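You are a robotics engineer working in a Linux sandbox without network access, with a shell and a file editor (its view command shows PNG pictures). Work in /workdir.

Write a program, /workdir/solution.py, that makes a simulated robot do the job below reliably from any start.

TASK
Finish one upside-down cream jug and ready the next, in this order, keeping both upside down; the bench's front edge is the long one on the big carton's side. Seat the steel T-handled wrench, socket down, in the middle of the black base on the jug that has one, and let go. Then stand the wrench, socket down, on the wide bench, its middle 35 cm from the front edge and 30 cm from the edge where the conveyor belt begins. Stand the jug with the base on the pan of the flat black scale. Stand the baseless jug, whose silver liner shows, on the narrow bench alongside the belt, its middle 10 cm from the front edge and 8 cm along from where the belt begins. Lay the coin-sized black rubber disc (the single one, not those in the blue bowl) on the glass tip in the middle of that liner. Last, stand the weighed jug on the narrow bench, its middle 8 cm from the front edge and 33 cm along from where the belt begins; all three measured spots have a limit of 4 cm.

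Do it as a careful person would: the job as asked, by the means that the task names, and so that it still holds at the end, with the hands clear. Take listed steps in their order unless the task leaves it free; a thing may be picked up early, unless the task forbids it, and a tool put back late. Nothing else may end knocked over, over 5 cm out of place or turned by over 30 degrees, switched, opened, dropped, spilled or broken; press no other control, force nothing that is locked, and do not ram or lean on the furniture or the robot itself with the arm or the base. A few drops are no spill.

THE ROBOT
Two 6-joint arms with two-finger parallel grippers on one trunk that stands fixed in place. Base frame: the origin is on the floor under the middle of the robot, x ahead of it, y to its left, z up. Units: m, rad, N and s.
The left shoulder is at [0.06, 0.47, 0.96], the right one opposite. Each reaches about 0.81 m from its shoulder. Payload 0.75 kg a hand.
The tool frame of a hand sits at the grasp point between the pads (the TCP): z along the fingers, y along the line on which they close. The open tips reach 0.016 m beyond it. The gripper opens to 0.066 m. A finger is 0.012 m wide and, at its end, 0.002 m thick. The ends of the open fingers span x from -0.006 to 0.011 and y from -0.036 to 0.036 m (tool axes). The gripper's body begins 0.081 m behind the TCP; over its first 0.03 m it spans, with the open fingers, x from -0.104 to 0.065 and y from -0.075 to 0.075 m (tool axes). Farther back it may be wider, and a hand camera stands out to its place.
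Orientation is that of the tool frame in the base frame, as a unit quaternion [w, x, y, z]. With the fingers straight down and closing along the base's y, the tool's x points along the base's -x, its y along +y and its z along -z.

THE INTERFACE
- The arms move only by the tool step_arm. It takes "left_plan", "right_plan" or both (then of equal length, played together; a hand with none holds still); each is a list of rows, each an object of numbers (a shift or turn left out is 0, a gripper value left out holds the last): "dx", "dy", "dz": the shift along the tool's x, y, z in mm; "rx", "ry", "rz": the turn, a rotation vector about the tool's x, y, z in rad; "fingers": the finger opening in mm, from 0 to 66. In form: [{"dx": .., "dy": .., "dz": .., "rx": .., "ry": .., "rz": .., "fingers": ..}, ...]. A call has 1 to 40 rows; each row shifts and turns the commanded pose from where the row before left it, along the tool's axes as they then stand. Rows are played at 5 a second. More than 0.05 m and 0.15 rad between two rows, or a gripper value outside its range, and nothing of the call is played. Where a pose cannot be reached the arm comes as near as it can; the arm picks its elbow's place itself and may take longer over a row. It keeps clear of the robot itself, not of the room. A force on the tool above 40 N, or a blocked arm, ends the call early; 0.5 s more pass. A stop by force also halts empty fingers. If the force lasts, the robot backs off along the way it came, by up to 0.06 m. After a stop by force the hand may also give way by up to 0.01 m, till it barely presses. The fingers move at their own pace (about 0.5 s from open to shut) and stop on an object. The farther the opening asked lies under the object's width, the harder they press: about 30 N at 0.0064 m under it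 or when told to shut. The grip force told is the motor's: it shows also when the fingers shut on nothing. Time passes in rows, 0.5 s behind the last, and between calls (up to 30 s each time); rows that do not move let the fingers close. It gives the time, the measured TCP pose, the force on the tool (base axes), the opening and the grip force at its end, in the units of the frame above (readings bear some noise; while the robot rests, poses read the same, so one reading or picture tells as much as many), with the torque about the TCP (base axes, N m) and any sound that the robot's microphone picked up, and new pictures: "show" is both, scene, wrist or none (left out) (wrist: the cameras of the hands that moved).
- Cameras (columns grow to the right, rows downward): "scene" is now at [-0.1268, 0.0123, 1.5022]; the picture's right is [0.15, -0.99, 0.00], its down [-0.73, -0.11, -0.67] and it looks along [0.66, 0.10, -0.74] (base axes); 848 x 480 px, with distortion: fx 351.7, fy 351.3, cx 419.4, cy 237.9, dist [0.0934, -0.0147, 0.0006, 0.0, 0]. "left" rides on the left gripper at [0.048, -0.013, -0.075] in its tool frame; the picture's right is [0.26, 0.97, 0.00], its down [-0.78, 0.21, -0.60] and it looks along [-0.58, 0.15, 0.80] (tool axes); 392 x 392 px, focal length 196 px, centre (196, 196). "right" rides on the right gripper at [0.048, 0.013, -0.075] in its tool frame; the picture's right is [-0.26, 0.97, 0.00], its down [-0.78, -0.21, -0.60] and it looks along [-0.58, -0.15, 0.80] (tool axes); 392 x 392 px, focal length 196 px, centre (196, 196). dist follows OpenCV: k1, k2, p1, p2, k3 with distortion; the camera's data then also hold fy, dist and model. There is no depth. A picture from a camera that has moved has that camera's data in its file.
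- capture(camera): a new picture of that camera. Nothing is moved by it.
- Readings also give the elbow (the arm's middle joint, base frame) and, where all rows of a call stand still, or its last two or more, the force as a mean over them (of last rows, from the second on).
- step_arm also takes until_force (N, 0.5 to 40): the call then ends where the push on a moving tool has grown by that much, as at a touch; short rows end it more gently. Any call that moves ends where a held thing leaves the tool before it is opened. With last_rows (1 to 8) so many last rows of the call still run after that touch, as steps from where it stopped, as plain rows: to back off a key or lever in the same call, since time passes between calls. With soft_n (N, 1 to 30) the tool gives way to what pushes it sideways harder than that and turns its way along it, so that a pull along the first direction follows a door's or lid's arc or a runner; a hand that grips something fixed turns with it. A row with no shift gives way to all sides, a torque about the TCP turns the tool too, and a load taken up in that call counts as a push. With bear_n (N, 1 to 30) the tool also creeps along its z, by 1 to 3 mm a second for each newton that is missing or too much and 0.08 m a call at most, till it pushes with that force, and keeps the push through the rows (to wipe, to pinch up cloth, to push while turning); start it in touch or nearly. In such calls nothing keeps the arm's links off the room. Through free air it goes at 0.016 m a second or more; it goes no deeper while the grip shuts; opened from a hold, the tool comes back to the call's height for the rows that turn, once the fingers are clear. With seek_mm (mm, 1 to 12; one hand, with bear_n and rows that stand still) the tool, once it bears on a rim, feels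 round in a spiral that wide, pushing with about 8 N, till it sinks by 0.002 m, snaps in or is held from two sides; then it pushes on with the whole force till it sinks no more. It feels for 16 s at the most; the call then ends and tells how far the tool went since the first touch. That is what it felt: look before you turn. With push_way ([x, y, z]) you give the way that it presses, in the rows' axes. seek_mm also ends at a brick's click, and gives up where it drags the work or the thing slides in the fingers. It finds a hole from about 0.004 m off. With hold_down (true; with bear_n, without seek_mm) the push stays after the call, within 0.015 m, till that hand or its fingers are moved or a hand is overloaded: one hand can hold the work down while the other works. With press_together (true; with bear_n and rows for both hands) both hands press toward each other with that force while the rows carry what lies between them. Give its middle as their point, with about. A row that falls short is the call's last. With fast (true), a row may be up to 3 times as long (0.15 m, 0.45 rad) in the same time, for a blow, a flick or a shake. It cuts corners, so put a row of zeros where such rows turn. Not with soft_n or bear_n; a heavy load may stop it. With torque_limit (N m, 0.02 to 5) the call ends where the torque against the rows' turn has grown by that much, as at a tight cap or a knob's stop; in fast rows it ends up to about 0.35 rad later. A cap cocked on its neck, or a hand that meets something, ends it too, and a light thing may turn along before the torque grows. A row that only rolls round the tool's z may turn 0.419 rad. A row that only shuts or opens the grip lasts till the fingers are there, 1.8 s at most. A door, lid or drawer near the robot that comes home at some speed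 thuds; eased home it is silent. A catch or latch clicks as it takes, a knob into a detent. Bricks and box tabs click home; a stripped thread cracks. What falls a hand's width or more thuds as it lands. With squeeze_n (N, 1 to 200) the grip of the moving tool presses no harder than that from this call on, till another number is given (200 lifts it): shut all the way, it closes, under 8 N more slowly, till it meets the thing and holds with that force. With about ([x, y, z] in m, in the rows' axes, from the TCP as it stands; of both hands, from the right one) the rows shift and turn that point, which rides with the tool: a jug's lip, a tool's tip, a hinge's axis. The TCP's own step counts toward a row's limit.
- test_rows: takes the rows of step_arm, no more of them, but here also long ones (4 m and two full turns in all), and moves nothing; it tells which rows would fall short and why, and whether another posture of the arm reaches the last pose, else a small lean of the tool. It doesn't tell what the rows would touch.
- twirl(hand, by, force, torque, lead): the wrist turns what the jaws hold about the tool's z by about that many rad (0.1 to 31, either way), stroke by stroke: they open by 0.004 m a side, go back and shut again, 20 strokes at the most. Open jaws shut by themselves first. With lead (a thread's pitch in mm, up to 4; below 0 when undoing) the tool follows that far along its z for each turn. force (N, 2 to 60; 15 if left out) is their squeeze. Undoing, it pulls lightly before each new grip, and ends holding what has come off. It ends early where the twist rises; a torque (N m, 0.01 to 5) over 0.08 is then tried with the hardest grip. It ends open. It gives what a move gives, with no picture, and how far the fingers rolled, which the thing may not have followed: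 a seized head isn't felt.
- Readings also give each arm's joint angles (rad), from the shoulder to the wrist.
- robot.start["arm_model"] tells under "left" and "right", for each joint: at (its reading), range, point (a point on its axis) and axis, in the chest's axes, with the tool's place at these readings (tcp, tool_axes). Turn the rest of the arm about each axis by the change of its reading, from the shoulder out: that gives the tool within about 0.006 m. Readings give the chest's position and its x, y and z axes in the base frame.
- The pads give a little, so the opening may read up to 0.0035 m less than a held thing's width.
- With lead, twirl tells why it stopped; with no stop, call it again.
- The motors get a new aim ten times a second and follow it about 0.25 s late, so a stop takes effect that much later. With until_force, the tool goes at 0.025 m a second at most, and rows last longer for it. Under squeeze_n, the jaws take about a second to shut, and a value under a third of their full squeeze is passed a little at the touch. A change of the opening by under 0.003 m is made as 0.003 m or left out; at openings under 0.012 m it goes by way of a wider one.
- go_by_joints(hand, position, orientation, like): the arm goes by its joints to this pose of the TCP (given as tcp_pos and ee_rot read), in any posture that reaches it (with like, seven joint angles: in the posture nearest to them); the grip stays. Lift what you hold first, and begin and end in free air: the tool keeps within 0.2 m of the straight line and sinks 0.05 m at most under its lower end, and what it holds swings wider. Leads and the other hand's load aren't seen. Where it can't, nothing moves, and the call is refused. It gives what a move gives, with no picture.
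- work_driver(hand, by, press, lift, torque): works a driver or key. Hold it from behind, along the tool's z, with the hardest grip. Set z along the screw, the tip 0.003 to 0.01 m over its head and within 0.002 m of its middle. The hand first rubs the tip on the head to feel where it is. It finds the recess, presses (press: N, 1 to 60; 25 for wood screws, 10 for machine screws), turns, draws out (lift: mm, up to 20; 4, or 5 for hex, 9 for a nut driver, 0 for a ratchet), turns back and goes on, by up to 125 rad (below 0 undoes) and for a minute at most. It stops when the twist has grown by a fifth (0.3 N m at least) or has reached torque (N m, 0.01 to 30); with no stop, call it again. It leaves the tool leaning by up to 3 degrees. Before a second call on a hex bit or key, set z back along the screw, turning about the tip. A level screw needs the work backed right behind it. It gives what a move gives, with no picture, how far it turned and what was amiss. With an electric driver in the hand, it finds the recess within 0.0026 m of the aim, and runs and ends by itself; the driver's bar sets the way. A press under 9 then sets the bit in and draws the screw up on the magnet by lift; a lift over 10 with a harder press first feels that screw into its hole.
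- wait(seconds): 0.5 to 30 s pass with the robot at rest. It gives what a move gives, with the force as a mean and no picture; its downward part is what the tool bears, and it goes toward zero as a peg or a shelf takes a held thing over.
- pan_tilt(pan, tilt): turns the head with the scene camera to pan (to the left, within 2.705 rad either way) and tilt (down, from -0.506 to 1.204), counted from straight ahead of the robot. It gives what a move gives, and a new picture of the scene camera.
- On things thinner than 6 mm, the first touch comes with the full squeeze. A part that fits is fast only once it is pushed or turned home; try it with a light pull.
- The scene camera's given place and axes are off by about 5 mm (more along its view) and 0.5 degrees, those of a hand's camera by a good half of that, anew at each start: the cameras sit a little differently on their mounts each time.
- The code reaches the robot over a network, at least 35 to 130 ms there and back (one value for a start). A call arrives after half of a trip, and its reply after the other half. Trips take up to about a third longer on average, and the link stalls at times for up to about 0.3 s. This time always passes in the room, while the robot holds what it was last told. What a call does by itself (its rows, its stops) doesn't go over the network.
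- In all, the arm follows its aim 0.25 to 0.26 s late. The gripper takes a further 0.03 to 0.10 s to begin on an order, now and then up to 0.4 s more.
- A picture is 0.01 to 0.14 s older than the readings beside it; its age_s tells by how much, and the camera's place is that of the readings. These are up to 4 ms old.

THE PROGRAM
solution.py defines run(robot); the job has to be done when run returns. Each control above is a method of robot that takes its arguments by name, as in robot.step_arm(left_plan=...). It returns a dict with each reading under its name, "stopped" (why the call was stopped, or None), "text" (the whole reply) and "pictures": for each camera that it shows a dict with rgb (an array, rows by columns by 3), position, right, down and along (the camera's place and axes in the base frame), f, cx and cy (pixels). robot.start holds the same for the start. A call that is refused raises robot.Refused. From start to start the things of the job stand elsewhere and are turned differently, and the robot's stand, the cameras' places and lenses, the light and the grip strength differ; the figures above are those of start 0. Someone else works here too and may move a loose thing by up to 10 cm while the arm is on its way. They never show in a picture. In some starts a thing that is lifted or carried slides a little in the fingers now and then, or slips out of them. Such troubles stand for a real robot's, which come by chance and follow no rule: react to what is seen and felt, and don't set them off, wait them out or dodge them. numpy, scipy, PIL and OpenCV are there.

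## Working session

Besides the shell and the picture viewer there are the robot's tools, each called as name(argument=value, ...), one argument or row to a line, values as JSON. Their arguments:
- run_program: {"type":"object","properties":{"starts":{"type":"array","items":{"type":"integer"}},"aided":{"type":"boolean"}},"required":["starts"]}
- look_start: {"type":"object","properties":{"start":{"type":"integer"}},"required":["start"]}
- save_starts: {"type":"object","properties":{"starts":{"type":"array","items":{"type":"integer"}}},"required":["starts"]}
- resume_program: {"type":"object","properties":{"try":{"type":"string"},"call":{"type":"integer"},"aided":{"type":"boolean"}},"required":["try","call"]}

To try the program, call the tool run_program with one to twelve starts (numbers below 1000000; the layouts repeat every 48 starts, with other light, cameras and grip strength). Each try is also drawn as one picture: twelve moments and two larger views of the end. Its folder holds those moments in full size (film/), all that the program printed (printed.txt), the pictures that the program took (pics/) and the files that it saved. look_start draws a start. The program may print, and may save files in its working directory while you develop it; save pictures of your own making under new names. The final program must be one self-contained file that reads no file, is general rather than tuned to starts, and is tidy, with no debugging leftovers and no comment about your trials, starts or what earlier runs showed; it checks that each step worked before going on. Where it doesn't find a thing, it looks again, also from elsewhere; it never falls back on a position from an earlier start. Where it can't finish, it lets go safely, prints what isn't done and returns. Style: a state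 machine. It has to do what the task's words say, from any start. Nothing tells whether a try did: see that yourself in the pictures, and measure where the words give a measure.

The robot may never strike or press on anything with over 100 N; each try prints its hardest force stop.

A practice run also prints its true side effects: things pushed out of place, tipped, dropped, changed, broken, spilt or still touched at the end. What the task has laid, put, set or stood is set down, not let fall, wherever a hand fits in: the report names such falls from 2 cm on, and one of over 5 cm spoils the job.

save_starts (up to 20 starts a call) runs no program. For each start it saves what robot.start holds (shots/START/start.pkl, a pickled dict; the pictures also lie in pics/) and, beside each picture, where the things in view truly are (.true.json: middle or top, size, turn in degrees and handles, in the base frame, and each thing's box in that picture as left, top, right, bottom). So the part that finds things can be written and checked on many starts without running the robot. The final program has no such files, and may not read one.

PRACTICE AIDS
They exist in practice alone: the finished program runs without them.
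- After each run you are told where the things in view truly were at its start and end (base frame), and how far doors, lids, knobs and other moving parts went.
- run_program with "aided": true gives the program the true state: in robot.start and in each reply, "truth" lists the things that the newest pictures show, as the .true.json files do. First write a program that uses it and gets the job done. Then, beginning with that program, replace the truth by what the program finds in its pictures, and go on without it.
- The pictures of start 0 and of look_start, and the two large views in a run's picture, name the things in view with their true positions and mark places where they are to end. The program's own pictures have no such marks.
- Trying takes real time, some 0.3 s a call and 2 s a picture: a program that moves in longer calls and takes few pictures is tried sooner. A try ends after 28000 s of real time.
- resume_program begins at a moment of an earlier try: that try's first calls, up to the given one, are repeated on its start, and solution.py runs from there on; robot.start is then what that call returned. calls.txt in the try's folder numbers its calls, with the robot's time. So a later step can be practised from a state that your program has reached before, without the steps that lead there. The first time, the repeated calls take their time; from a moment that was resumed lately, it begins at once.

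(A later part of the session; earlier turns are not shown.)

```bash
cd /workdir && cat src/p3*.py src/p4*.py
```

```text
# ---------------------------------------------------------------- the arms

SIDE = {"left": 1, "right": -1}
UPPER_ARM, UPPER_BEND, FOREARM, HAND = 0.30585, 0.196, 0.3, 0.1997
LIMITS = np.array([[-3.054, 3.054], [-1.815, 1.221], [0.035, 3.106], [-3.054, 3.054], [-1.832, 2.199], [-3.054, 3.054]])
WIDE_OPEN = 0.066
HIGH = 1.1                     # of the TCP, for travelling over the things


def rot_y(angle):
    c, s = np.cos(angle), np.sin(angle)
    return np.array([[c, 0, s], [0, 1, 0], [-s, 0, c]])


def rot_z(angle):
    c, s = np.cos(angle), np.sin(angle)
    return np.array([[c, -s, 0], [s, c, 0], [0, 0, 1]])


class Chain:
    """The kinematics of one arm."""

    def __init__(self, hand):
        self.shoulder = np.array([0.06, 0.47 * SIDE[hand], 0.96])
        self.mirror = np.where([1, 0, 0, 1, 0, 1], -SIDE[hand], 1.0)

    def links(self, q):
        """The elbow, the wrist and the tool's pose."""
        swivel, shoulder, elbow, roll, bend, spin = q * self.mirror
        elbow_at = self.shoulder + UPPER_ARM * (rot_z(swivel) @ rot_y(shoulder + UPPER_BEND))[:, 2]
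        forearm = rot_z(swivel) @ rot_y(shoulder + elbow)
        wrist_at = elbow_at + FOREARM * forearm[:, 2]
        R = forearm @ rot_z(roll) @ rot_y(bend) @ rot_z(spin)
        return elbow_at, wrist_at, Pose(wrist_at + HAND * R[:, 2], R)

    def forward(self, q):
        return self.links(q)[2]

    def stretch(self, q):
        return length(self.links(q)[1] - self.shoulder)

    def inverse(self, pose, near=None):
        """Joint angles with the elbow up, or None beyond reach; near picks the wrist's posture."""
        wrist = pose.p - HAND * pose.R[:, 2] - self.shoulder
        d = length(wrist)
        if not 0.12 < d < UPPER_ARM + FOREARM - 0.002:
            return None
        swivel, slope = bearing(wrist), np.arctan2(length(wrist[:2]), wrist[2])
        shoulder = slope - np.arccos((UPPER_ARM ** 2 + d * d - FOREARM ** 2) / (2 * UPPER_ARM * d)) - UPPER_BEND
        pitch = slope + np.arccos((FOREARM ** 2 + d * d - UPPER_ARM ** 2) / (2 * FOREARM * d))
        M = (rot_z(swivel) @ rot_y(pitch)).T @ pose.R
        roll, bend, spin = bearing(M[:, 2]), np.arccos(np.clip(M[2, 2], -1, 1)), np.arctan2(M[2, 1], -M[2, 0])
        ways = np.array([[swivel, shoulder, pitch - shoulder, roll, bend, spin],
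                         [swivel, shoulder, pitch - shoulder, wrap(roll + np.pi), -bend, wrap(spin + np.pi)]]) * self.mirror
        if near is None:
            return min(ways, key=lambda q: abs(q[3]))
        ways[:, 3::2] = near[3::2] + wrap(ways[:, 3::2] - near[3::2])
        return min(ways, key=lambda q: np.abs(q - near).sum())


def margin(q):
    return -1.0 if q is None else min((q - LIMITS[:, 0]).min(), (LIMITS[:, 1] - q).min())


def eased(duration):
    t = np.linspace(0, 1, int(duration * 7.5) + 3)[1:]
    return t * t * (3 - 2 * t)


class Link:
    """The robot and its latest readings."""

    def __init__(self, robot):
        self.robot = robot
        self.now = dict(robot.start)

    def call(self, name, **arguments):
        try:
            reply = getattr(self.robot, name)(**arguments)
        except self.robot.Refused as refusal:
            raise Refusal(f"{name} was refused: {refusal}") from refusal
        self.now.update(reply)
        return reply


class Arm(Chain):
    """Moves one arm so that the tool, not only its command, follows a path.

    Each joint trails its command by a dead band of friction. The band's middle is learnt from the
    readings, and the command leads the joint by half the band. The tool's true axes differ from the
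    read ones by a skew, which is learnt from how upright things look to the hand's camera."""

    BODY = np.vstack([grid([-0.028, 0.028], np.linspace(-0.075, 0.075, 7), [-0.081, -0.112]),
                      grid([-0.104, -0.065], [-0.022, 0.022], [-0.095, -0.125]),
                      grid([0.062], [-0.026, 0.026], [-0.065, -0.095]),
                      grid([-0.03, 0.03], [-0.025, 0.025], [-0.15, -0.2])])

    def __init__(self, link, hand):
        super().__init__(hand)
        self.link, self.hand = link, hand
        self.aim = self.read_pose()
        self.sag = np.zeros(6)
        self.skew = np.eye(3)
        self.mount = None
        self.offset = np.zeros(3)  # where this hand finds things, less where the head finds them
        self.load = None           # what it holds

    def read(self, name):
        return self.link.now[f"{self.hand}_{name}"]

    def read_pose(self):
        w, x, y, z = self.read("ee_rot")
        return Pose(np.array(self.read("tcp_pos"), float), Rotation.from_quat([x, y, z, w]).as_matrix())

    def joints(self):
        return np.delete(np.array(self.read("joint angles"), float), 2)

    def width(self):
        return self.read("gripper_width")

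    def tool(self, q=None):
        pose = self.read_pose() if q is None else self.forward(q)
        return Pose(pose.p, pose.R @ self.skew)

    def solve(self, tool, near=None):
        return self.inverse(Pose(tool.p, tool.R @ self.skew.T), near)

    def strain(self, tool):
        """How awkward a pose is: near a joint's limit, at full stretch or with a straight wrist."""
        q = self.solve(tool)
        if margin(q) < 0.06:
            return np.inf
        stretch = self.stretch(q)
        return (4 * max(0.3 - margin(q), 0) + 20 * max(stretch - 0.54, 0) + 200 * max(stretch - 0.585, 0)
                + 4 * max(0.35 - abs(q[4]), 0) * (0.5 + abs(q[3])) + 40 * max(0.2 - abs(q[4]), 0)
                + 0.3 * q[3] ** 2 + 0.05 * q[5] ** 2)

    def level(self, thing):
        """Corrects the skew by a thing that is known to be upright, and gives that thing's corrected pose."""
        tool = self.tool()
        skew = turn_of(self.read_pose().R.T @ turn(-thing.tilt()) @ tool.R)
        self.skew = turn(skew * min(1.0, 0.12 / max(length(skew), 1e-6)))
        return self.tool() @ tool.inverse() @ thing

    def body(self, q):
        """Points on the hand and the forearm."""
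        elbow, wrist, _ = self.links(q)
        forearm = np.linspace(elbow, wrist, 7) - 0.035 * UP
        return np.vstack([self.tool(q).put(self.BODY), forearm])

    def friction(self, q):
        """Middle and half width of each joint's dead band."""
        _, wrist, tool = self.links(q)
        reach = length(((tool.p + wrist) / 2 - self.shoulder)[:2])
        middle = self.sag + np.array([0, -0.0067 + 0.0295 * reach, 0, 0, 0, 0])
        if self.load and self.load.name != "disc":
            middle += length((tool.p - self.shoulder)[:2]) * np.array([0, 0.03, 0.006, 0, 0, 0])
        return middle, np.array([0.002, 0.002 + 0.039 * reach, 0.0055, 0.0025, 0.004, 0.003])

    def lag(self):
        q = self.joints()
        commanded = self.inverse(self.aim, q)
        return self.friction(q)[0] if commanded is None else np.clip(q - commanded, -0.08, 0.08)

    def send(self, poses, fingers=None, rest=0, **options):
        rows = []
        for pose in poses:
            step = self.aim.inverse() @ pose
            spin = turn_of(step.R)
            parts = int(max(length(step.p) / 0.045, length(spin) / 0.14)) + 1
            for k in range(parts):
                shift = turn(spin * k / parts).T @ step.p * 1000 / parts
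                rows.append(dict(zip(("dx", "dy", "dz", "rx", "ry", "rz"), np.r_[shift, spin / parts].tolist())))
            self.aim = pose
        rows += [{"dx": 0.0} for _ in range(rest)]
        if fingers is not None:
            rows[0]["fingers"] = float(fingers * 1000)
        for first in range(0, len(rows), 40):
            reply = self.link.call("step_arm", **{self.hand + "_plan": rows[first:first + 40]}, **options)
            if reply["stopped"]:
                self.aim = self.read_pose()
                raise Trouble(f"the {self.hand} arm was stopped: {reply['stopped']}")
            if "out of reach" in reply["text"]:
                self.aim = self.read_pose()
                self.by_joints(self.joints())
                raise Trouble(f"the {self.hand} arm fell short")
        return reply

    def by_joints(self, q):
        q = q - self.friction(q)[0]
        pose = self.forward(q)
        reply = self.link.call("go_by_joints", hand=self.hand, position=pose.p.tolist(), like=np.insert(q, 2, 0.0).tolist(),
                               orientation=np.roll(Rotation.from_matrix(pose.R).as_quat(), 1).tolist())
        self.aim = self.read_pose() if reply["stopped"] else pose
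        if reply["stopped"]:
            raise Trouble(f"the {self.hand} arm was stopped: {reply['stopped']}")

    def follow(self, path, **options):
        """Plays a list of joint angles, one a row."""
        before, lag = self.joints(), self.lag()
        q, way, poses = before, np.zeros(6), []
        for goal in path:
            moving = np.abs(goal - q) > 0.0015
            way, q = np.where(moving, np.sign(goal - q), way), np.where(moving, goal, q)
            middle, half = self.friction(goal)
            lag = np.where(way == 0, lag, middle - way * half)
            poses.append(self.forward(goal - lag))
        reply = self.send(poses, **options)
        lag, (middle, half) = self.lag(), self.friction(path[-1])
        slid = (self.joints() - before) * way > 0.004
        self.sag += 0.7 * (np.where(slid, lag + way * half, np.clip(middle, lag - half, lag + half)) - middle)
        return reply

    def swing(self, path, **options):
        """Follows a path in free air. Rows cannot take the wrist through its straight posture; the joints can."""
        for bent, part in groupby(range(len(path)), lambda k: abs(path[k][4]) > 0.17):
            part = list(part)
            if not bent:
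                with suppress(Refusal):
                    self.by_joints(path[min(part[-1] + 1, len(path) - 1)])
                    continue
            self.follow([path[k] for k in part], **options)

    def straight(self, q, tools, speed):
        """Joint angles from q along straight lines through the tool poses, or None."""
        poses = [self.tool(q), *tools]
        legs = [(a, b.p - a.p, turn_of(a.R.T @ b.R)) for a, b in zip(poses, poses[1:])]
        ends = np.cumsum([max(length(shift), length(spin) / 5, 1e-4) / speed for _, shift, spin in legs])
        path = []
        for s in np.interp(eased(ends[-1]) * ends[-1], np.r_[0, ends], np.arange(len(legs) + 1)):
            k = min(int(s), len(legs) - 1)
            start, shift, spin = legs[k]
            before, q = q, self.solve(Pose(start.p + shift * (s - k), start.R @ turn(spin * (s - k))), q)
            if margin(q) < 0.01 or np.abs(q - before).max() > 0.5:
                return None
            path.append(q)
        return path

    def swung(self, q, goal, speed):
        """Joint angles from q to the goal's, each joint going evenly."""
        duration = np.max(np.abs(goal - q) * [0.5, 0.5, 0.4, 0.2, 0.25, 0.2]) / speed
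        return [q + (goal - q) * s for s in eased(duration)]

    def move(self, *tools, speed=0.12, **options):
        path = self.straight(self.joints(), tools, speed)
        if path is None:
            raise Trouble(f"the {self.hand} arm cannot reach {np.round(tools[-1].p, 2)}")
        return self.follow(path, **options)

    def settle(self, tool, within):
        for _ in range(4):
            miss = self.tool().inverse() @ tool
            if length(miss.p) < within and length(turn_of(miss.R)) < 10 * within:
                break
            self.move(tool, speed=0.04)

    def touch_down(self, press, most):
        """Sinks in small steps till the tool stays behind its command by press more than it did in the air."""
        start, least = self.aim.p[2], np.inf
        self.move(self.tool().shifted(-0.003 * UP), speed=0.02)
        while start - self.aim.p[2] < most + press + 0.03:
            behind = self.read_pose().p[2] - self.aim.p[2]
            least = min(least, behind)
            if behind - least > press or self.read("wrist_force")[2] > 18:
                return True
            self.send([self.aim.shifted(-0.003 * UP)])
        return False

    def grip(self, opening, force=200):
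        self.send([], fingers=opening, rest=6, squeeze_n=force)
        return self.width()

    def picture(self):
        return self.send([], rest=1, show="wrist")["pictures"].get(self.hand) or \
            self.link.call("capture", camera=self.hand)["pictures"][self.hand]

    def look(self):
        picture, tool = self.picture(), self.tool()
        return View(picture, tool @ self.mount).without((Fingers(self.width()), tool))


# ---------------------------------------------------------------- ways of holding the things

class Hold(NamedTuple):
    tool: Pose       # in the thing's frame
    opening: float   # of the fingers on the way in and out
    widths: tuple    # least and most that they may read when shut on it
    cost: float
    force: float = 200.0


class Load(NamedTuple):
    name: str
    hold: Hold
    pose: Pose       # in the tool's frame
    origin: Pose     # where it was taken


def backed(tool, distance):
    return tool.shifted(-distance * tool.R[:, 2])


def pinch(point, yaw, lean):
    """Fingers down with the middle of their tips at the point."""
    tool = fingers_down(point, yaw, lean)
    return tool.shifted(-tool.R @ [0.004, 0.0, 0.016])


def wrench_holds():
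    """On the rod: from above at its middle, or from the side next to the socket."""
    for yaw in (0.0, np.pi):
        for lean in (0.25, 0.35, 0.5):
            tool = fingers_down(Wrench.ROD_HEIGHT * UP, yaw, lean)
            yield Hold(tool.shifted(-tool.R @ [0.002, 0.0, -0.005]), 0.03, (0.004, 0.012), 2 * abs(lean - 0.35))
        for side, slant, lean in grid([1, -1], np.linspace(-0.45, 0.45, 7), [1.0, 1.1, 1.2]):
            rod, z = heading(yaw), fingers_down(np.zeros(3), yaw + side * np.pi / 2 + slant, lean).R[:, 2]
            y = unit(np.cross(rod, z))
            tool = Pose(0.055 * rod + Wrench.ROD_HEIGHT * UP + 0.003 * z, np.column_stack([np.cross(y, z), y, z]))
            yield Hold(tool, 0.04, (0.004, 0.012), 2 + 2 * abs(slant) + 6 * (1.2 - lean))


def rim_holds(radius, depth, azimuths, opening, widths):
    """Across a ring or a wall, the fingers leaning along it."""
    for azimuth, side, lean in grid(azimuths, [1, -1], [0.0, 0.15, 0.3, 0.45, 0.6]):
        tool = pinch(radius * heading(azimuth) + depth * UP, azimuth + side * np.pi / 2, lean)
        yield Hold(tool, opening, widths, 10 * (lean - 0.1) ** 2)


def disc_holds():
    """Lightly by its knob, for the rubber gives."""
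    for yaw, lean in grid(np.arange(24) * np.pi / 12, [0.0, 0.1, 0.2, 0.3, 0.45, 0.6, 0.75]):
        yield Hold(pinch(0.004 * UP, yaw, lean), 0.042, (0.005, 0.031), 4 * lean ** 2, 5.0)


HOLDS = {
    "wrench": list(wrench_holds()),
    "based": list(rim_holds(0.048, BasedJug.SEAT + 0.003, [np.pi / 4 + k * np.pi / 2 + d for k in range(4)
                                                             for d in (-0.3, 0.0, 0.3)], 0.044, (0.017, 0.027))),
    "baseless": list(rim_holds(0.074, Jug.top - 0.03, np.arange(1, 16) * np.pi / 8, 0.036, (0.0012, 0.008))),
    "disc": list(disc_holds()),
}
```

```bash
cd /workdir && cat src/p5*.py
```

```text
# ---------------------------------------------------------------- looking and handling

SHAPES = {"based": BasedJug(), "baseless": BaselessJug(), "stack": Stack(), "wrench": Wrench(), "disc": Disc(),
          "scale": Scale()}
BENCH_HEIGHT = 0.72
GAZES = [(0.0, 0.8), (0.25, 0.7), (-0.25, 0.9)]
LOOKOUTS = [("right", 0.22, -0.3), ("right", 0.2, -0.12), ("right", 0.2, -0.48), ("left", 0.25, 0.1), ("left", 0.3, 0.32)]
HEAD_SPREAD = [0.02, 0.02, 0.015, 0.005, 0.005, 0.1]
HAND_SPREAD = [0.02, 0.02, 0.015, 0.04, 0.04, 0.06]
CLOSE_SPREAD = [0.006, 0.006, 0.004, 0.006, 0.006, 0.01]


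class Cell:
    """The robot at the bench: where the things are, and how they are found, taken and set down.

    Poses are kept as the head's camera finds them; each arm adds its own offset."""

    def __init__(self, robot):
        self.link = Link(robot)
        self.arms = {hand: Arm(self.link, hand) for hand in SIDE}
        self.bench = None
        self.things = {}
        self.failed_holds = []

    # ---- the head's camera

    def head_views(self):
        """Pictures from one gaze after another, each brought in line with the bench."""
        for pan, tilt in GAZES:
            view = View(self.link.call("pan_tilt", pan=pan, tilt=tilt)["pictures"]["scene"])
            near, extent = (self.bench, (0.03, 0.03, 0)) if self.bench else (upright((0.33, 0, BENCH_HEIGHT)), (0.2, 0.32, 0))
            seen = find(view, Bench(), near, extent, [0.02, 0.02, 0.0005, 0.002, 0.002, 0.05])
            if seen:
                self.bench = self.bench or upright(seen.pose.p, seen.pose.yaw())
                view.pose = self.bench @ upright(seen.pose.p, seen.pose.yaw()).inverse() @ view.pose
                yield view

    def unblocked(self, view, name, pose, offset=0.0):
        """The view less the things that stand nearer to its camera than the named one would at the pose."""
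        def distance(key, at):
            return length(at.put(SHAPES[key].top * UP) - view.pose.p)

        others = {key: at.shifted(offset) for key, at in self.things.items() if key != name}
        return view.without(*[(SHAPES[key], at) for key, at in others.items()
                              if SHAPES[key].top > 0.05 and distance(key, at) < distance(name, pose)])

    def spot_in(self, view, name, near, extent, swing):
        """A sighting in the head's picture, slid along the line of sight to the height of near."""
        shape = SHAPES[name]
        seen = find(self.unblocked(view, name, near), shape, near, (*extent, 0), HEAD_SPREAD, swing, 5 if extent[0] > 0.1 else 2)
        if not seen or seen.share < 0.55:
            return None
        middle, eye = seen.pose.put(shape.top / 2 * UP), view.pose.p
        middle = eye + (middle - eye) * (near.p[2] + shape.top / 2 - eye[2]) / (middle[2] - eye[2])
        return seen._replace(pose=upright(middle - shape.top / 2 * UP, seen.pose.yaw()))

    def spot(self, view, name):
        """Looks where the thing was left, and then all over the bench."""
        places = [(self.things[name], (0.03, 0.03), 0.2)] if name in self.things else []
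        if name == "wrench" and "based" in self.things:
            places.append((self.things["based"].shifted(BasedJug.SEAT * UP), (0.02, 0.02), np.pi))
        if name == "based" and "scale" in self.things:
            places.append((self.pan(), (0.04, 0.04), np.pi))
        places.append((self.bench @ upright((0.24, 0.0, 0.0)), (0.24, 0.48 if name == "disc" else 0.56), np.pi))
        for place in places:
            seen = self.spot_in(view, name, *place)
            if seen:
                self.things[name] = seen.pose
                return True
        return False

    def survey(self, *needed):
        """Finds the tall things and the needed ones anew; what the head misses, the hands look for."""
        self.park()
        missing = [name for name in SHAPES if name in needed or SHAPES[name].top > 0.05]
        for view in self.head_views():
            missing = [name for name in missing if not self.spot(view, name)]
            if not set(missing) & set(needed):
                return
        if not self.bench:
            raise Trouble("the bench is not in sight")
        for name in set(missing) & set(needed):
            self.hunt(name)

    def pan(self):
        return self.things["scale"] @ upright(Scale.middle + Scale.top * UP)

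    # ---- the hands' cameras

    def calibrate(self, arm):
        """Measures the camera's mount against the fingers, which are held up before the wall for it."""
        pictures = []
        for yaw, lean in ((0.0, 1.05), (-0.3, 0.9), (0.3, 1.2), (-0.6, 1.1)):
            self.travel(arm, fingers_down((0.38, 0.5 * SIDE[arm.hand], 1.2), yaw * SIDE[arm.hand], lean), WIDE_OPEN)
            pictures.append(arm.picture())
            if len(pictures) > 1:
                arm.mount = measure_mount(pictures[-2:], arm.read_pose().inverse() @ camera_of(pictures[-1]), arm.width())
                if arm.mount:
                    return
        raise Trouble(f"the {arm.hand} camera does not show the fingers")

    def vantage(self, arm, tool, point, distance):
        """A pose like the tool's from which the point shows above the fingers."""
        for lean, d in grid([0.0, 0.15, 0.3], distance * np.array([1, 0.85, 0.7])):
            toward = unit(np.cross(tool.R[:, 2], (point - arm.shoulder) * [1, 1, 0]))
            R = turn(lean * toward) @ tool.R
            pose = Pose(point - R @ (arm.mount.p + d * np.array([-0.17, 0.0, 1.0])), R)
            if arm.strain(pose) < 4 and self.room(arm, arm.solve(pose)) > 0.015:
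                return pose
        return backed(tool, 0.09)

    def hunt(self, name):
        """Looks for a thing from above, from one place after another."""
        for hand, *place in LOOKOUTS:
            arm = self.arms[hand]
            near = (self.bench @ upright((*place, 0.0))).shifted(arm.offset)
            self.park(but=arm)
            self.travel(arm, self.vantage(arm, fingers_down(near.p + 0.3 * UP, -0.3 * SIDE[hand], 0.15), near.p, 0.46), WIDE_OPEN)
            view = self.unblocked(arm.look(), name, near, arm.offset)
            seen = find(view, SHAPES[name], near, (0.15, 0.15, 0), HAND_SPREAD, np.pi, 5)
            if seen and seen.share > 0.55:
                pose = arm.level(seen.pose)
                self.things[name] = upright((*(pose.p - arm.offset)[:2], BENCH_HEIGHT), pose.yaw())
                return
        raise Trouble(f"the {name} is not to be found")

    def measure(self, arm, name, near, extent, view=None):
        """The pose of a thing as the hand finds it, up to extent from near. From afar, it levels the hand."""
        shape, view = SHAPES[name], self.unblocked(view or arm.look(), name, near, arm.offset)
        if arm.load:
            view = view.without((SHAPES[arm.load.name], arm.tool() @ arm.load.pose))
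        far, leaning = extent > 0.02, length(near.tilt()) > 0.01
        spread = np.array(HAND_SPREAD if far else CLOSE_SPREAD)
        if not isinstance(shape, Jug):
            spread[3:] = np.maximum(spread[3:], [0.04, 0.04, 0.05])
        seen = find(view, shape, near, (extent, extent, min(extent, 0.01)), spread, 0.12 * far, 3 if far else 1)
        if not seen:
            raise Trouble(f"the {name} is not where it was")
        if leaning:
            return seen.pose
        if far and name != "disc":
            return arm.level(seen.pose)
        return seen.pose.turned(-seen.pose.tilt(), seen.pose.put(shape.top * UP))

    def check_load(self, arm, view=None):
        """Makes sure that the hand still holds its load, and measures how that sits in the fingers."""
        name, (least, most) = arm.load.name, arm.load.hold.widths
        if not least <= arm.width() <= most:
            raise Trouble(f"the {name} has slipped from the fingers")
        if name != "disc":
            seen = find_held(view or arm.look(), SHAPES[name], arm.tool(), arm.tool() @ arm.load.pose)
            if seen.share > 0.55 and seen.count >= 15:
                arm.load = arm.load._replace(pose=arm.tool().inverse() @ seen.pose)

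    # ---- getting about

    def clearance(self, points, but=()):
        rooms = [SHAPES[name].room(pose.local(points)).min() for name, pose in self.things.items() if name not in but]
        return min([*rooms, points[:, 2].min() - BENCH_HEIGHT + 0.01])

    def room(self, arm, q, but=()):
        """The least distance of the arm, its fingers and its load from the things and the bench."""
        tool = arm.tool(q)
        tips = tool.put(grid([0.004], [-0.04, 0.0, 0.04], [0.016, -0.03]))
        if arm.load:
            tips = np.vstack([tips, (tool @ arm.load.pose).put(SHAPES[arm.load.name].skin())])
            but = (*but, arm.load.name)
        return self.clearance(np.vstack([arm.body(q), tips]) - arm.offset, but)

    def raised(self, arm, q, height, least):
        """Joint angles with the tool lifted to a height, and drawn in by least or as far as the reach needs."""
        tool = arm.tool(q)
        inward = unit((arm.shoulder - tool.p) * [1, 1, 0])
        for d in np.arange(least, 0.21, 0.03) if height > tool.p[2] else ():
            high = arm.solve(tool.shifted((height - tool.p[2]) * UP + d * inward), q)
            if margin(high) > 0.06 and arm.stretch(high) < 0.585:
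                return high
        return q

    def travel(self, arm, goal, fingers=None, then=None):
        """Goes to a pose in free air, over the things if they are in the way, in a posture that suits the next."""
        start, end, routes = arm.joints(), arm.solve(goal, arm.solve(then or goal)), []
        if margin(end) < 0.01:
            raise Trouble(f"the {arm.hand} arm cannot reach {np.round(goal.p, 2)}")
        low = max(arm.tool().p[2], goal.p[2]) + 0.03
        heights = [(0, 0), (0, low), (low, low), (0, HIGH), (HIGH, 0), (HIGH, HIGH), (HIGH + 0.08, HIGH + 0.08)]
        for (out, home), inward in product(heights, (0.0, 0.06, 0.12)):
            stops = [start, self.raised(arm, start, out, inward), self.raised(arm, end, home, inward), end]
            path = [start] + [q for a, b in zip(stops, stops[1:]) if a is not b
                              for q in arm.swung(a, b, 0.16 if arm.load else 0.25)]
            rooms, places = np.array([self.room(arm, q) for q in path]), np.array([arm.tool(q).p for q in path])
            from_ends = [rooms[k] - 0.004 + 0.15 * length(places - places[k]) for k in (0, -1)]
            routes.append(((np.minimum(np.minimum(*from_ends), 0.035) - rooms).max(), len(routes), path[1:]))
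            if routes[-1][0] <= 0:
                break
        lack, _, path = min(routes)
        if lack > 0.02:
            raise Trouble(f"the {arm.hand} arm has no free way")
        arm.swing(path, fingers=fingers)

    def park(self, but=None):
        for arm in self.arms.values():
            rest = fingers_down((0.28, 0.52 * SIDE[arm.hand], 1.15), 0.0, 0.1)
            if arm is not but and length(arm.tool().p - rest.p) > 0.04:
                self.travel(arm, rest, WIDE_OPEN)

    # ---- taking and setting down

    def choose(self, name, goals, holds=None):
        """The arm, hold and goal that suit best, or None. The goals come as (pose, cost)."""
        pose, options = self.things[name], []
        for arm in self.arms.values():
            failed = [hold.tool for *who, hold in self.failed_holds if who == [arm, name]]
            for hold in holds or HOLDS[name]:
                tool = pose.shifted(arm.offset) @ hold.tool
                cost = hold.cost + arm.strain(tool) + sum(length(turn_of(other.R.T @ hold.tool.R)) < 0.3 for other in failed)
                if cost < 12:
                    cost += 0.3 * arm.strain(backed(tool, 0.07)) + 0.3 * arm.strain(tool.shifted(0.04 * UP))
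                if cost < 12:
                    cost += self.crowding(arm, tool, name)
                    options.append((cost, arm, hold))
        best, choice = 25.0, None
        for cost, arm, hold in sorted(options, key=lambda option: option[0]):
            for goal, extra in goals:
                if cost + extra < best:
                    tool = goal.shifted(arm.offset) @ hold.tool
                    total = cost + extra + arm.strain(tool) + 0.3 * arm.strain(tool.shifted(0.04 * UP))
                    if total < best:
                        total += 0.3 * arm.strain(backed(tool, 0.06)) + self.crowding(arm, tool, name)
                    if total < best:
                        best, choice = total, (arm, hold, goal)
        return choice

    def crowding(self, arm, tool, name):
        room = self.clearance(arm.body(arm.solve(tool)) - arm.offset, (name,))
        return np.inf if room < 0.006 else 100 * max(0.035 - room, 0)

    def take(self, arm, name, hold):
        shape, pose = SHAPES[name], self.things[name].shifted(arm.offset)
        self.failed_holds.append((arm, name, hold))
        self.park(but=arm)
        distance = 0.27 if isinstance(shape, Jug) else 0.22
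        self.travel(arm, self.vantage(arm, pose @ hold.tool, pose.put(shape.top * UP), distance), WIDE_OPEN)
        pose = self.measure(arm, name, pose, 0.04)
        arm.offset = pose.p - self.things[name].p
        self.travel(arm, backed(pose @ hold.tool, 0.06), then=pose @ hold.tool)
        pose = self.measure(arm, name, pose, 0.012)
        arm.offset = pose.p - self.things[name].p
        arm.move(backed(pose @ hold.tool, 0.04), fingers=hold.opening)
        arm.settle(backed(pose @ hold.tool, 0.04), 0.003)
        arm.move(backed(pose @ hold.tool, 0.008), speed=0.05)
        for _ in range(2 * (name == "disc")):
            pose = self.measure(arm, name, pose, 0.008)
            arm.settle(pose @ hold.tool, 0.001)
        arm.settle(pose @ hold.tool, 0.002)
        held = arm.tool().inverse() @ pose
        width = arm.grip(0.0, hold.force)
        if not hold.widths[0] <= width <= hold.widths[1]:
            raise Trouble(f"the fingers did not shut on the {name} as they should")
        arm.load = Load(name, hold, held.shifted((hold.tool.inverse().p - held.p) * LEFT), pose)

    def holding(self, arm, pose):
        """The tool's pose that puts the load at the given one."""
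        return pose @ arm.load.pose.inverse()

    def lift(self, arm, height):
        origin = arm.load.origin
        arm.move(arm.tool().shifted(height * UP), speed=0.05)
        self.check_load(arm)
        arm.move(self.holding(arm, upright(origin.p + height * UP, origin.yaw())), speed=0.05)

    def glide(self, arm, goal, height):
        """Carries the load upright and in a straight line, at the given level of its foot."""
        start = arm.tool() @ arm.load.pose
        yaw, by = start.yaw(), wrap(goal.yaw() - start.yaw())
        way = [upright((*(start.p + (goal.p - start.p) * s)[:2], height), yaw + by * s) for s in np.linspace(0, 1, 6)[1:]]
        arm.move(*[self.holding(arm, pose) for pose in way], speed=0.08)

    def set_down(self, arm, goal):
        for height in (0.02, 0.012):
            self.check_load(arm)
            arm.move(self.holding(arm, goal.shifted(height * UP)), speed=0.04)
        if arm.load.name == "disc":
            arm.settle(self.holding(arm, goal.shifted(0.003 * UP)), 0.002)
        elif not arm.touch_down(0.008 if SHAPES[arm.load.name].top > 0.1 else 0.005, 0.04):
            raise Trouble(f"nothing is under the {arm.load.name}")
        self.release(arm, self.level_under(goal.p[2] - arm.offset[2]))

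    @staticmethod
    def level_under(height):
        return min(BENCH_HEIGHT + np.array([0, Scale.top, BasedJug.SEAT]), key=lambda level: abs(level - height))

    def release(self, arm, level):
        """Opens the fingers and draws them back the way they came; the load now stands at the given level."""
        load, tool = arm.load, arm.tool()
        pose = tool @ load.pose
        arm.grip(load.hold.opening)
        arm.load = None
        self.things[load.name] = upright((*(pose.p - arm.offset)[:2], level), pose.yaw())
        arm.move(backed(tool, 0.02), speed=0.04)
        arm.move(backed(tool, 0.06))
        self.failed_holds.clear()
```

```bash
cd /workdir && cat src/p6*.py && cat dev/stub.py
```

```text
# ---------------------------------------------------------------- the job

SPOTS = {"wrench": (0.35, 0.30), "baseless": (0.10, -0.08), "based": (0.08, -0.33)}
SPOT_LIMIT, HEAD_ERROR = 0.04, 0.008
RELAY_SPOTS = grid([0.07, 0.15, 0.23], np.linspace(-0.33, 0.15, 7))
MOST_TRIES = 12


class Job(Cell):
    """Each state looks whether its step is done. If so it names the next state, else it acts and looks again."""

    STEPS = {
        "prepare": "getting ready",
        "seat_wrench": "seating the wrench in the base",
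        "stand_wrench": "standing the wrench on the wide bench",
        "weigh_jug": "standing the jug with the base on the scale",
        "stand_baseless": "standing the baseless jug on the narrow bench",
        "lay_disc": "laying the disc on the glass tip",
        "stand_weighed": "standing the weighed jug on the narrow bench",
        "look_over": "making sure that all still stands",
    }

    def run(self):
        state, tries = "prepare", dict.fromkeys(self.STEPS, 0)
        while state in self.STEPS and tries[state] < MOST_TRIES:
            tries[state] += 1
            try:
                state = getattr(self, state)()
            except Trouble as trouble:
                print(f"Trouble while {self.STEPS[state]}: {trouble}.")
                self.let_go()
        if state == "done":
            print("The job is done.")
        else:
            self.let_go()
            print("Not done: " + "; ".join(list(self.STEPS.values())[list(self.STEPS).index(state):]) + ".")

    # ---- the states

    def prepare(self):
        for arm in self.arms.values():
            if not arm.mount:
                self.calibrate(arm)
        return "seat_wrench"

    def seat_wrench(self):
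        self.survey("based", *([] if self.leans("wrench") else ["wrench"]))
        jug, wrench = self.things["based"], self.things["wrench"]
        seats = [jug @ upright(BasedJug.SEAT * UP, np.pi / 4 + k * np.pi / 2) for k in range(4)]
        goals = [(seat, 0.3 * abs(wrap(seat.yaw() - wrench.yaw())) + self.onward_strain(seat)) for seat in seats]
        arm, seat = self.fetch("wrench", goals, 0.03)
        seat = jug.inverse() @ seat
        jug = self.insert(arm, seat)
        return "stand_wrench" if self.is_seated(arm, "wrench", "based", jug, seat) else "seat_wrench"

    def stand_wrench(self):
        self.survey("wrench")
        if self.stands_on("wrench", self.spot_of("wrench")):
            return "weigh_jug"
        self.carry(*self.fetch("wrench", self.goals("wrench", self.spot_of("wrench")), 0.035))
        return "stand_wrench"

    def weigh_jug(self):
        self.survey("based", "scale")
        if self.stands_on("based", self.pan()):
            return "stand_baseless"
        self.carry(*self.fetch("based", self.goals("based", self.pan(), [self.spot_of("baseless").p]), 0.04))
        return "weigh_jug"

    def stand_baseless(self):
        self.survey("baseless")
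        if self.stands_on("baseless", self.spot_of("baseless")):
            return "lay_disc"
        later = [self.spot_of("based").p, self.spot_of("based").p + 0.07 * LEFT]
        self.carry(*self.fetch("baseless", self.goals("baseless", self.spot_of("baseless"), later), 0.022))
        return "stand_baseless"

    def lay_disc(self):
        self.survey("baseless", *([] if self.leans("disc") else ["disc"]))
        jug = self.things["baseless"]
        seats = [(upright(jug.put(BaselessJug.SEAT * UP), yaw), 0.2 * abs(yaw)) for yaw in np.arange(-12, 12) * np.pi / 12]
        arm, seat = self.fetch("disc", seats, 0.03, [hold for hold in HOLDS["disc"] if hold.cost < 0.5])
        seat = jug.inverse() @ seat
        jug = self.lay(arm, seat)
        return "stand_weighed" if self.is_seated(arm, "disc", "baseless", jug, seat) else "lay_disc"

    def stand_weighed(self):
        self.survey("based")
        if self.stands_on("based", self.spot_of("based")):
            return "look_over"
        self.carry(*self.fetch("based", self.goals("based", self.spot_of("based")), 0.02))
        return "stand_weighed"

    def look_over(self):
        self.survey(*SPOTS)
        for name, state in zip(SPOTS, ("stand_wrench", "stand_baseless", "stand_weighed")):
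            if not self.stands_on(name, self.spot_of(name), slack=HEAD_ERROR):
                return state
        return "done"

    # ---- where things belong

    def spot_of(self, name):
        return self.bench @ upright((*SPOTS[name], 0.0))

    def leans(self, name):
        return name in self.things and length(self.things[name].tilt()) > 0.01

    def middle_of(self, name, place):
        """The point of a thing that belongs over the place: on the pan, that is the jug's axis."""
        return SHAPES[name].middle if place.p[2] < BENCH_HEIGHT + 0.005 else np.zeros(3)

    def stands_on(self, name, place, slack=0.0):
        miss = self.things[name].put(self.middle_of(name, place)) - place.p
        return length(miss[:2]) < SPOT_LIMIT - HEAD_ERROR - length(SHAPES[name].middle) + slack and abs(miss[2]) < 0.05

    def goals(self, name, place, later=()):
        """The poses that put a thing on a place, with their costs in turning, crowding and blocking later places."""
        shape, start, goals = SHAPES[name], self.things[name], []
        is_jug = isinstance(shape, Jug)
        for by in np.linspace(-1.8, 1.8, 19) if is_jug else np.arange(-12, 12) * np.pi / 12:
            goal = upright(place.p, start.yaw() + by) @ upright(-self.middle_of(name, place))
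            way = [upright(start.p + (goal.p - start.p) * s + 0.045 * UP, start.yaw() + by * s) for s in (0.25, 0.5, 0.75)]
            room = min(self.clearance(pose.put(shape.skin()), (name,)) for pose in way * is_jug + [goal.shifted(0.045 * UP)])
            blocking = sum(max(0.13 - length((goal.put(0.13 * AHEAD) - point)[:2]), 0) for point in later)
            if room > 0.002:
                goals.append((goal, (0.6 if is_jug else 0.1) * abs(by) + 150 * max(0.025 - room, 0) + 20 * blocking))
        return goals

    def onward_strain(self, seat):
        """How hard it would be for the left hand to take the wrench from this seat."""
        return min(6.0, *(self.arms["left"].strain(seat @ hold.tool) + hold.cost for hold in HOLDS["wrench"]))

    # ---- moving them

    def fetch(self, name, goals, height, holds=None):
        """Takes and lifts a thing so that it can go to one of the goals; gives the arm and that goal."""
        choice = self.choose(name, goals, holds)
        if not choice:
            self.relay(name)
            raise Trouble(f"the {name} had to be set down elsewhere for a better hold")
        arm, hold, goal = choice
        self.take(arm, name, hold)
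        self.lift(arm, height)
        return arm, goal

    def relay(self, name):
        """Moves a thing to free bench, from where it may be taken more handily."""
        goals = []
        for spot in RELAY_SPOTS:
            place = self.bench @ upright((*spot, 0.0))
            room = self.clearance(place.p + np.outer([0.2], UP), (name,))
            flat = self.clearance(place.put(SHAPES[name].skin()) + 0.005 * UP, (name,))
            if flat > 0.012 and length(place.p - self.things[name].p) > 0.05:
                goals += [(goal, cost + 60 * max(0.12 - room, 0) + 4 * abs(spot[1])) for goal, cost in self.goals(name, place)]
        choice = self.choose(name, goals)
        if not choice:
            raise Trouble(f"no hand can take the {name} where it has to go")
        arm, hold, goal = choice
        self.take(arm, name, hold)
        self.lift(arm, 0.03)
        self.carry(arm, goal)

    def carry(self, arm, goal):
        """Takes the load to its goal and sets it down: a jug low over the bench, the others over what is in the way."""
        goal = goal.shifted(arm.offset)
        if isinstance(SHAPES[arm.load.name], Jug):
            self.glide(arm, goal, max(goal.p[2], arm.load.origin.p[2]) + 0.02)
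        else:
            self.travel(arm, self.holding(arm, goal.shifted(0.04 * UP)), then=self.holding(arm, goal))
        self.set_down(arm, goal)

    def compare(self, arm, under, jug, seat):
        """Measures the jug and the load in one picture; gives the jug's pose and the load's in the seat's frame."""
        view = arm.look()
        self.check_load(arm, view)
        jug = self.measure(arm, under, jug, 0.004, view)
        return jug, (jug @ seat).inverse() @ arm.tool() @ arm.load.pose

    def steer(self, arm, under, jug, seat, height):
        """Brings the load to a height over its seat on a jug, by the camera; gives the jug's pose."""
        for _ in range(6):
            arm.move(self.holding(arm, jug @ seat @ upright(height * UP)), speed=0.04)
            jug, miss = self.compare(arm, under, jug, seat)
            if length(miss.p[:2]) < 0.001 and abs(miss.p[2] - height) < 0.003 and length(turn_of(miss.R)) < 0.025:
                break
        return jug

    def insert(self, arm, seat):
        """Steers the held wrench into the base, whose seat is given in the jug's frame, and lets it go."""
        jug = self.things["based"].shifted(arm.offset)
        over = self.holding(arm, jug @ seat @ upright(0.045 * UP))
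        self.travel(arm, over.shifted(over.R @ [-0.012, 0.05 * SIDE[arm.hand], 0.0]), then=over)
        view = arm.look()
        self.check_load(arm, view)
        jug = self.measure(arm, "based", jug, 0.04, view)
        arm.move(self.holding(arm, jug @ seat @ upright(0.03 * UP)), speed=0.06)
        for attempt in range(8):
            aim = seat @ upright(0.0008 * np.sqrt(attempt) * heading(2.4 * attempt))
            jug = self.steer(arm, "based", jug, aim, BasedJug.LIP + 0.006)
            arm.move(self.holding(arm, jug @ aim @ upright(0.002 * UP)), speed=0.015)
            jug, miss = self.compare(arm, "based", jug, seat)
            if miss.p[2] + Wrench.OUTER * length(miss.tilt()) < BasedJug.LIP - 0.004:
                arm.touch_down(0.004, 0.012)
                self.release(arm, BENCH_HEIGHT + BasedJug.SEAT)
                return jug
            arm.move(arm.tool().shifted(0.01 * UP), speed=0.03)
        raise Trouble("the wrench does not go into the base")

    def lay(self, arm, seat):
        """Steers the held disc onto the glass tip, whose seat is given in the jug's frame, and lets it go."""
        jug = self.things["baseless"].shifted(arm.offset)
        tool = self.holding(arm, jug @ seat)
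        self.travel(arm, self.vantage(arm, tool, jug.put(Jug.top * UP), 0.25), then=tool)
        jug = self.measure(arm, "baseless", jug, 0.04)
        arm.move(self.holding(arm, jug @ seat @ upright(0.045 * UP)), speed=0.08)
        jug = self.measure(arm, "baseless", jug, 0.012)
        jug = self.steer(arm, "baseless", jug, seat, BaselessJug.LIP + 0.007)
        arm.settle(self.holding(arm, jug @ seat @ upright(BaselessJug.LIP * UP)), 0.0008)
        arm.move(self.holding(arm, jug @ seat @ upright(0.002 * UP)), speed=0.015)
        self.compare(arm, "baseless", jug, seat)
        self.release(arm, BENCH_HEIGHT + BaselessJug.SEAT)
        return jug

    def is_seated(self, arm, name, under, jug, seat):
        """Looks how a thing that was let go lies on its jug. If it leans, its pose is kept for taking it again."""
        shape = SHAPES[name]
        for back in (0, 1):
            if back:
                self.travel(arm, self.vantage(arm, fingers_down(jug.p, bearing(-arm.tool().R[:, 0]), 0.0), (jug @ seat).p, 0.2), WIDE_OPEN)
            view = arm.look()
            jug = self.measure(arm, under, jug, 0.012, view)
            seen = find_resting(view, shape, jug @ seat)
            miss = (jug @ seat).inverse() @ seen.pose
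            print('  seated', name, seen.share, seen.count, miss.p * 1000, np.degrees(turn_of(miss.R)))
        seated = length(miss.p[:2]) < 0.003 and length(miss.tilt()) < (0.06 if name == "wrench" else 0.2)
        self.things[name] = self.things[under] @ seat @ (upright(np.zeros(3)) if seated else miss)
        return seated

    def let_go(self):
        """Puts back what a hand still holds, and frees the hands."""
        for arm in self.arms.values():
            try:
                if arm.load and arm.load.hold.widths[0] <= arm.width():
                    self.check_load(arm)
                    origin = arm.load.origin
                    self.carry(arm, upright(origin.p - arm.offset, origin.yaw()))
            except Trouble as trouble:
                print(f"Trouble while putting back: {trouble}.")
            try:
                if arm.load or arm.tool().p[2] < HIGH:
                    arm.grip(max(arm.width(), 0.044))
                    arm.load = None
                    arm.move(backed(arm.tool(), 0.05), speed=0.06)
            except Trouble as trouble:
                print(f"Trouble while letting go: {trouble}.")


def run(robot):
    Job(robot).run()
import sys, os, time, traceback
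sys.path.insert(0,'/workdir/dev')
import importlib, job, rec, draw
import numpy as np, cv2
from job import *
def instrument(R):
    np.set_printoptions(linewidth=200,suppress=True,precision=1)
    os.makedirs('ov',exist_ok=True)
    NAMES={'BasedJug':'based vacuum jug','BaselessJug':'baseless vacuum jug','Wrench':'socket wrench','Disc':'rubber tip guard'}
    depth=[0]; cnt=[0]; STATE=[""]
    def log(tag,view,shape,seen,near):
        n=type(shape).__name__; hand=view.rgb.shape[1]<500
        print(f'  #{R.n} {tag} {"H" if hand else "S"} {n}', 'NONE near' if not seen else f'{seen.share:.2f}/{seen.count}',(seen.pose if seen else near).p*1000,'' if not seen else f'yaw {np.degrees(seen.pose.yaw()):.1f} tilt {np.degrees(seen.pose.tilt()[:2])} d {(seen.pose.put(shape.top*UP)-near.put(shape.top*UP))*1000}')
        if hand and n!='Fingers':
            R.note('see',n=R.n,how=tag,shape=n,cam=tuple(view.pose),free=np.packbits(view.free),near=tuple(near),seen=seen and (tuple(seen.pose),seen.share,seen.count),state=STATE[0])
        if n!='Bench' or not seen:
            cnt[0]+=1; cv2.imwrite(f'ov/{R.n:03d}_{cnt[0]:03d}_{n}.jpg',draw.overlay(view,[(shape,seen.pose if seen else near)],2))
    f0,fit0=job.find,job.fit
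    def find(view,shape,near,*a,**k):
        depth[0]+=1; s=f0(view,shape,near,*a,**k); depth[0]-=1; log('find',view,shape,s,near); return s
    def fit(view,shape,pose,*a,**k):
        s=fit0(view,shape,pose,*a,**k)
        if not depth[0] and len(k.get('reaches',()))!=8: log('fit',view,shape,s,pose)
        return s
    fh0=job.find_held
    def find_held(view,shape,tool,last):
        depth[0]+=1; s=fh0(view,shape,tool,last); depth[0]-=1; log('held',view,shape,s,last); return s
    fr0=job.find_resting
    def find_resting(view,shape,seat):
        depth[0]+=1; s=fr0(view,shape,seat); depth[0]-=1; log('rest',view,shape,s,seat); return s
    job.find,job.fit,job.find_held,job.find_resting=find,fit,find_held,find_resting
    def axis(t): return upright(t['centre'],np.radians(t['yaw'])).put(np.array([-.025,0,-.121]))
    def true_miss(name,under):
        try:
            a=rec.thing(R.truth,NAMES[type(SHAPES[name]).__name__]); b=rec.thing(R.truth,NAMES[type(SHAPES[under]).__name__])
            d=np.array(a['centre'])-axis(b); d[2]=a['centre'][2]-a['size'][2]/2-b['foot_top_z'][0]-SHAPES[under].SEAT
            return f"true {d*1000} t{a['tilt']} dyaw {wrap(a['yaw']-b['yaw']-45,90)}"
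        except Exception as e: return 'true ?'

    def truth(only=None):
        out=[]
        for t in R.truth or []:
            if t['name'] in (NAMES.values() if only is None else [NAMES[type(SHAPES[only]).__name__]]) and 'centre' in t and t['centre'][0]<.8: out.append(f"{t['name'][:8]} {np.array(t['centre'])*1000} y{t['yaw']:.0f} t{t['tilt']} z{t['foot_top_z'][0]}")
        return '; '.join(out)
    def trace(cls,name,show=None):
        f=getattr(cls,name)
        def g(self,*a,**k):
            t=time.process_time(); n=R.n
            if show is None: STATE[0]=name; print(f'#{R.n} {name} t={R.last.get("clock")}',truth() if name in Job.STEPS else '')
            r=f(self,*a,**k)
            if show: print(f'  #{n}-{R.n} {name}',show(self,a,r),f'cpu {time.process_time()-t:.1f}')
            return r
        setattr(cls,name,g)
    for s in list(Job.STEPS)+['let_go']: trace(Job,s)
    def choice(s,a,r):
        if not r: return None
        arm,h,g=r; T=s.things[a[0]]@h.tool
        return f'{arm.hand} z {T.R[:,2].round(2).tolist()} p {T.p*1000} q {np.degrees(arm.solve(T))} dyaw {np.degrees(wrap(g.yaw()-s.things[a[0]].yaw())):.0f} q {np.degrees(arm.solve(g@h.tool))}'
    trace(Cell,'choose',choice)
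    trace(Job,'compare',lambda s,a,r:f'est {(r[0]@a[3]).R@r[1].p*1000} {np.degrees(turn_of(r[1].R))} '+true_miss(a[0].load.name,a[1]))
    trace(Job,'is_seated',lambda s,a,r:f'{r} '+true_miss(a[1],a[2]))
    trace(Cell,'take',lambda s,a,r:f'w {a[0].width()*1000:.1f} off {a[0].offset*1000} skew {np.degrees(turn_of(a[0].skew))} held-nominal {(a[2].tool@a[0].load.pose).put(a[2].tool.p)*1000-a[2].tool.p*1000}')
    trace(Cell,'check_load',lambda s,a,r:f'w {a[0].width()*1000:.1f} '+truth(a[0].load.name))
    trace(Arm,'touch_down',lambda s,a,r:f'{r} lag {(s.read_pose().p-s.aim.p)*1000} F {s.read("wrist_force")}')
    trace(Arm,'by_joints',lambda s,a,r:f'{np.degrees(a[0])} {np.degrees(s.joints())} t {R.last["clock"]}')
    trace(Cell,'calibrate',lambda s,a,r:a[0].mount.p*1000)
def run(robot):
    sys.stdout=open('out.txt','w',buffering=1)
    import shutil; shutil.copy('/workdir/dev/job.py','job.py')
    R=rec.Rec(robot); instrument(R)
    try: job.run(R)
    except Exception: traceback.print_exc(file=sys.stdout)
    print('calls',R.n,'clock',R.last.get('clock'))
    sys.stdout=sys.__stdout__
    print(''.join(l for l in open('out.txt') if l[0] not in ' #')[-700:])
```

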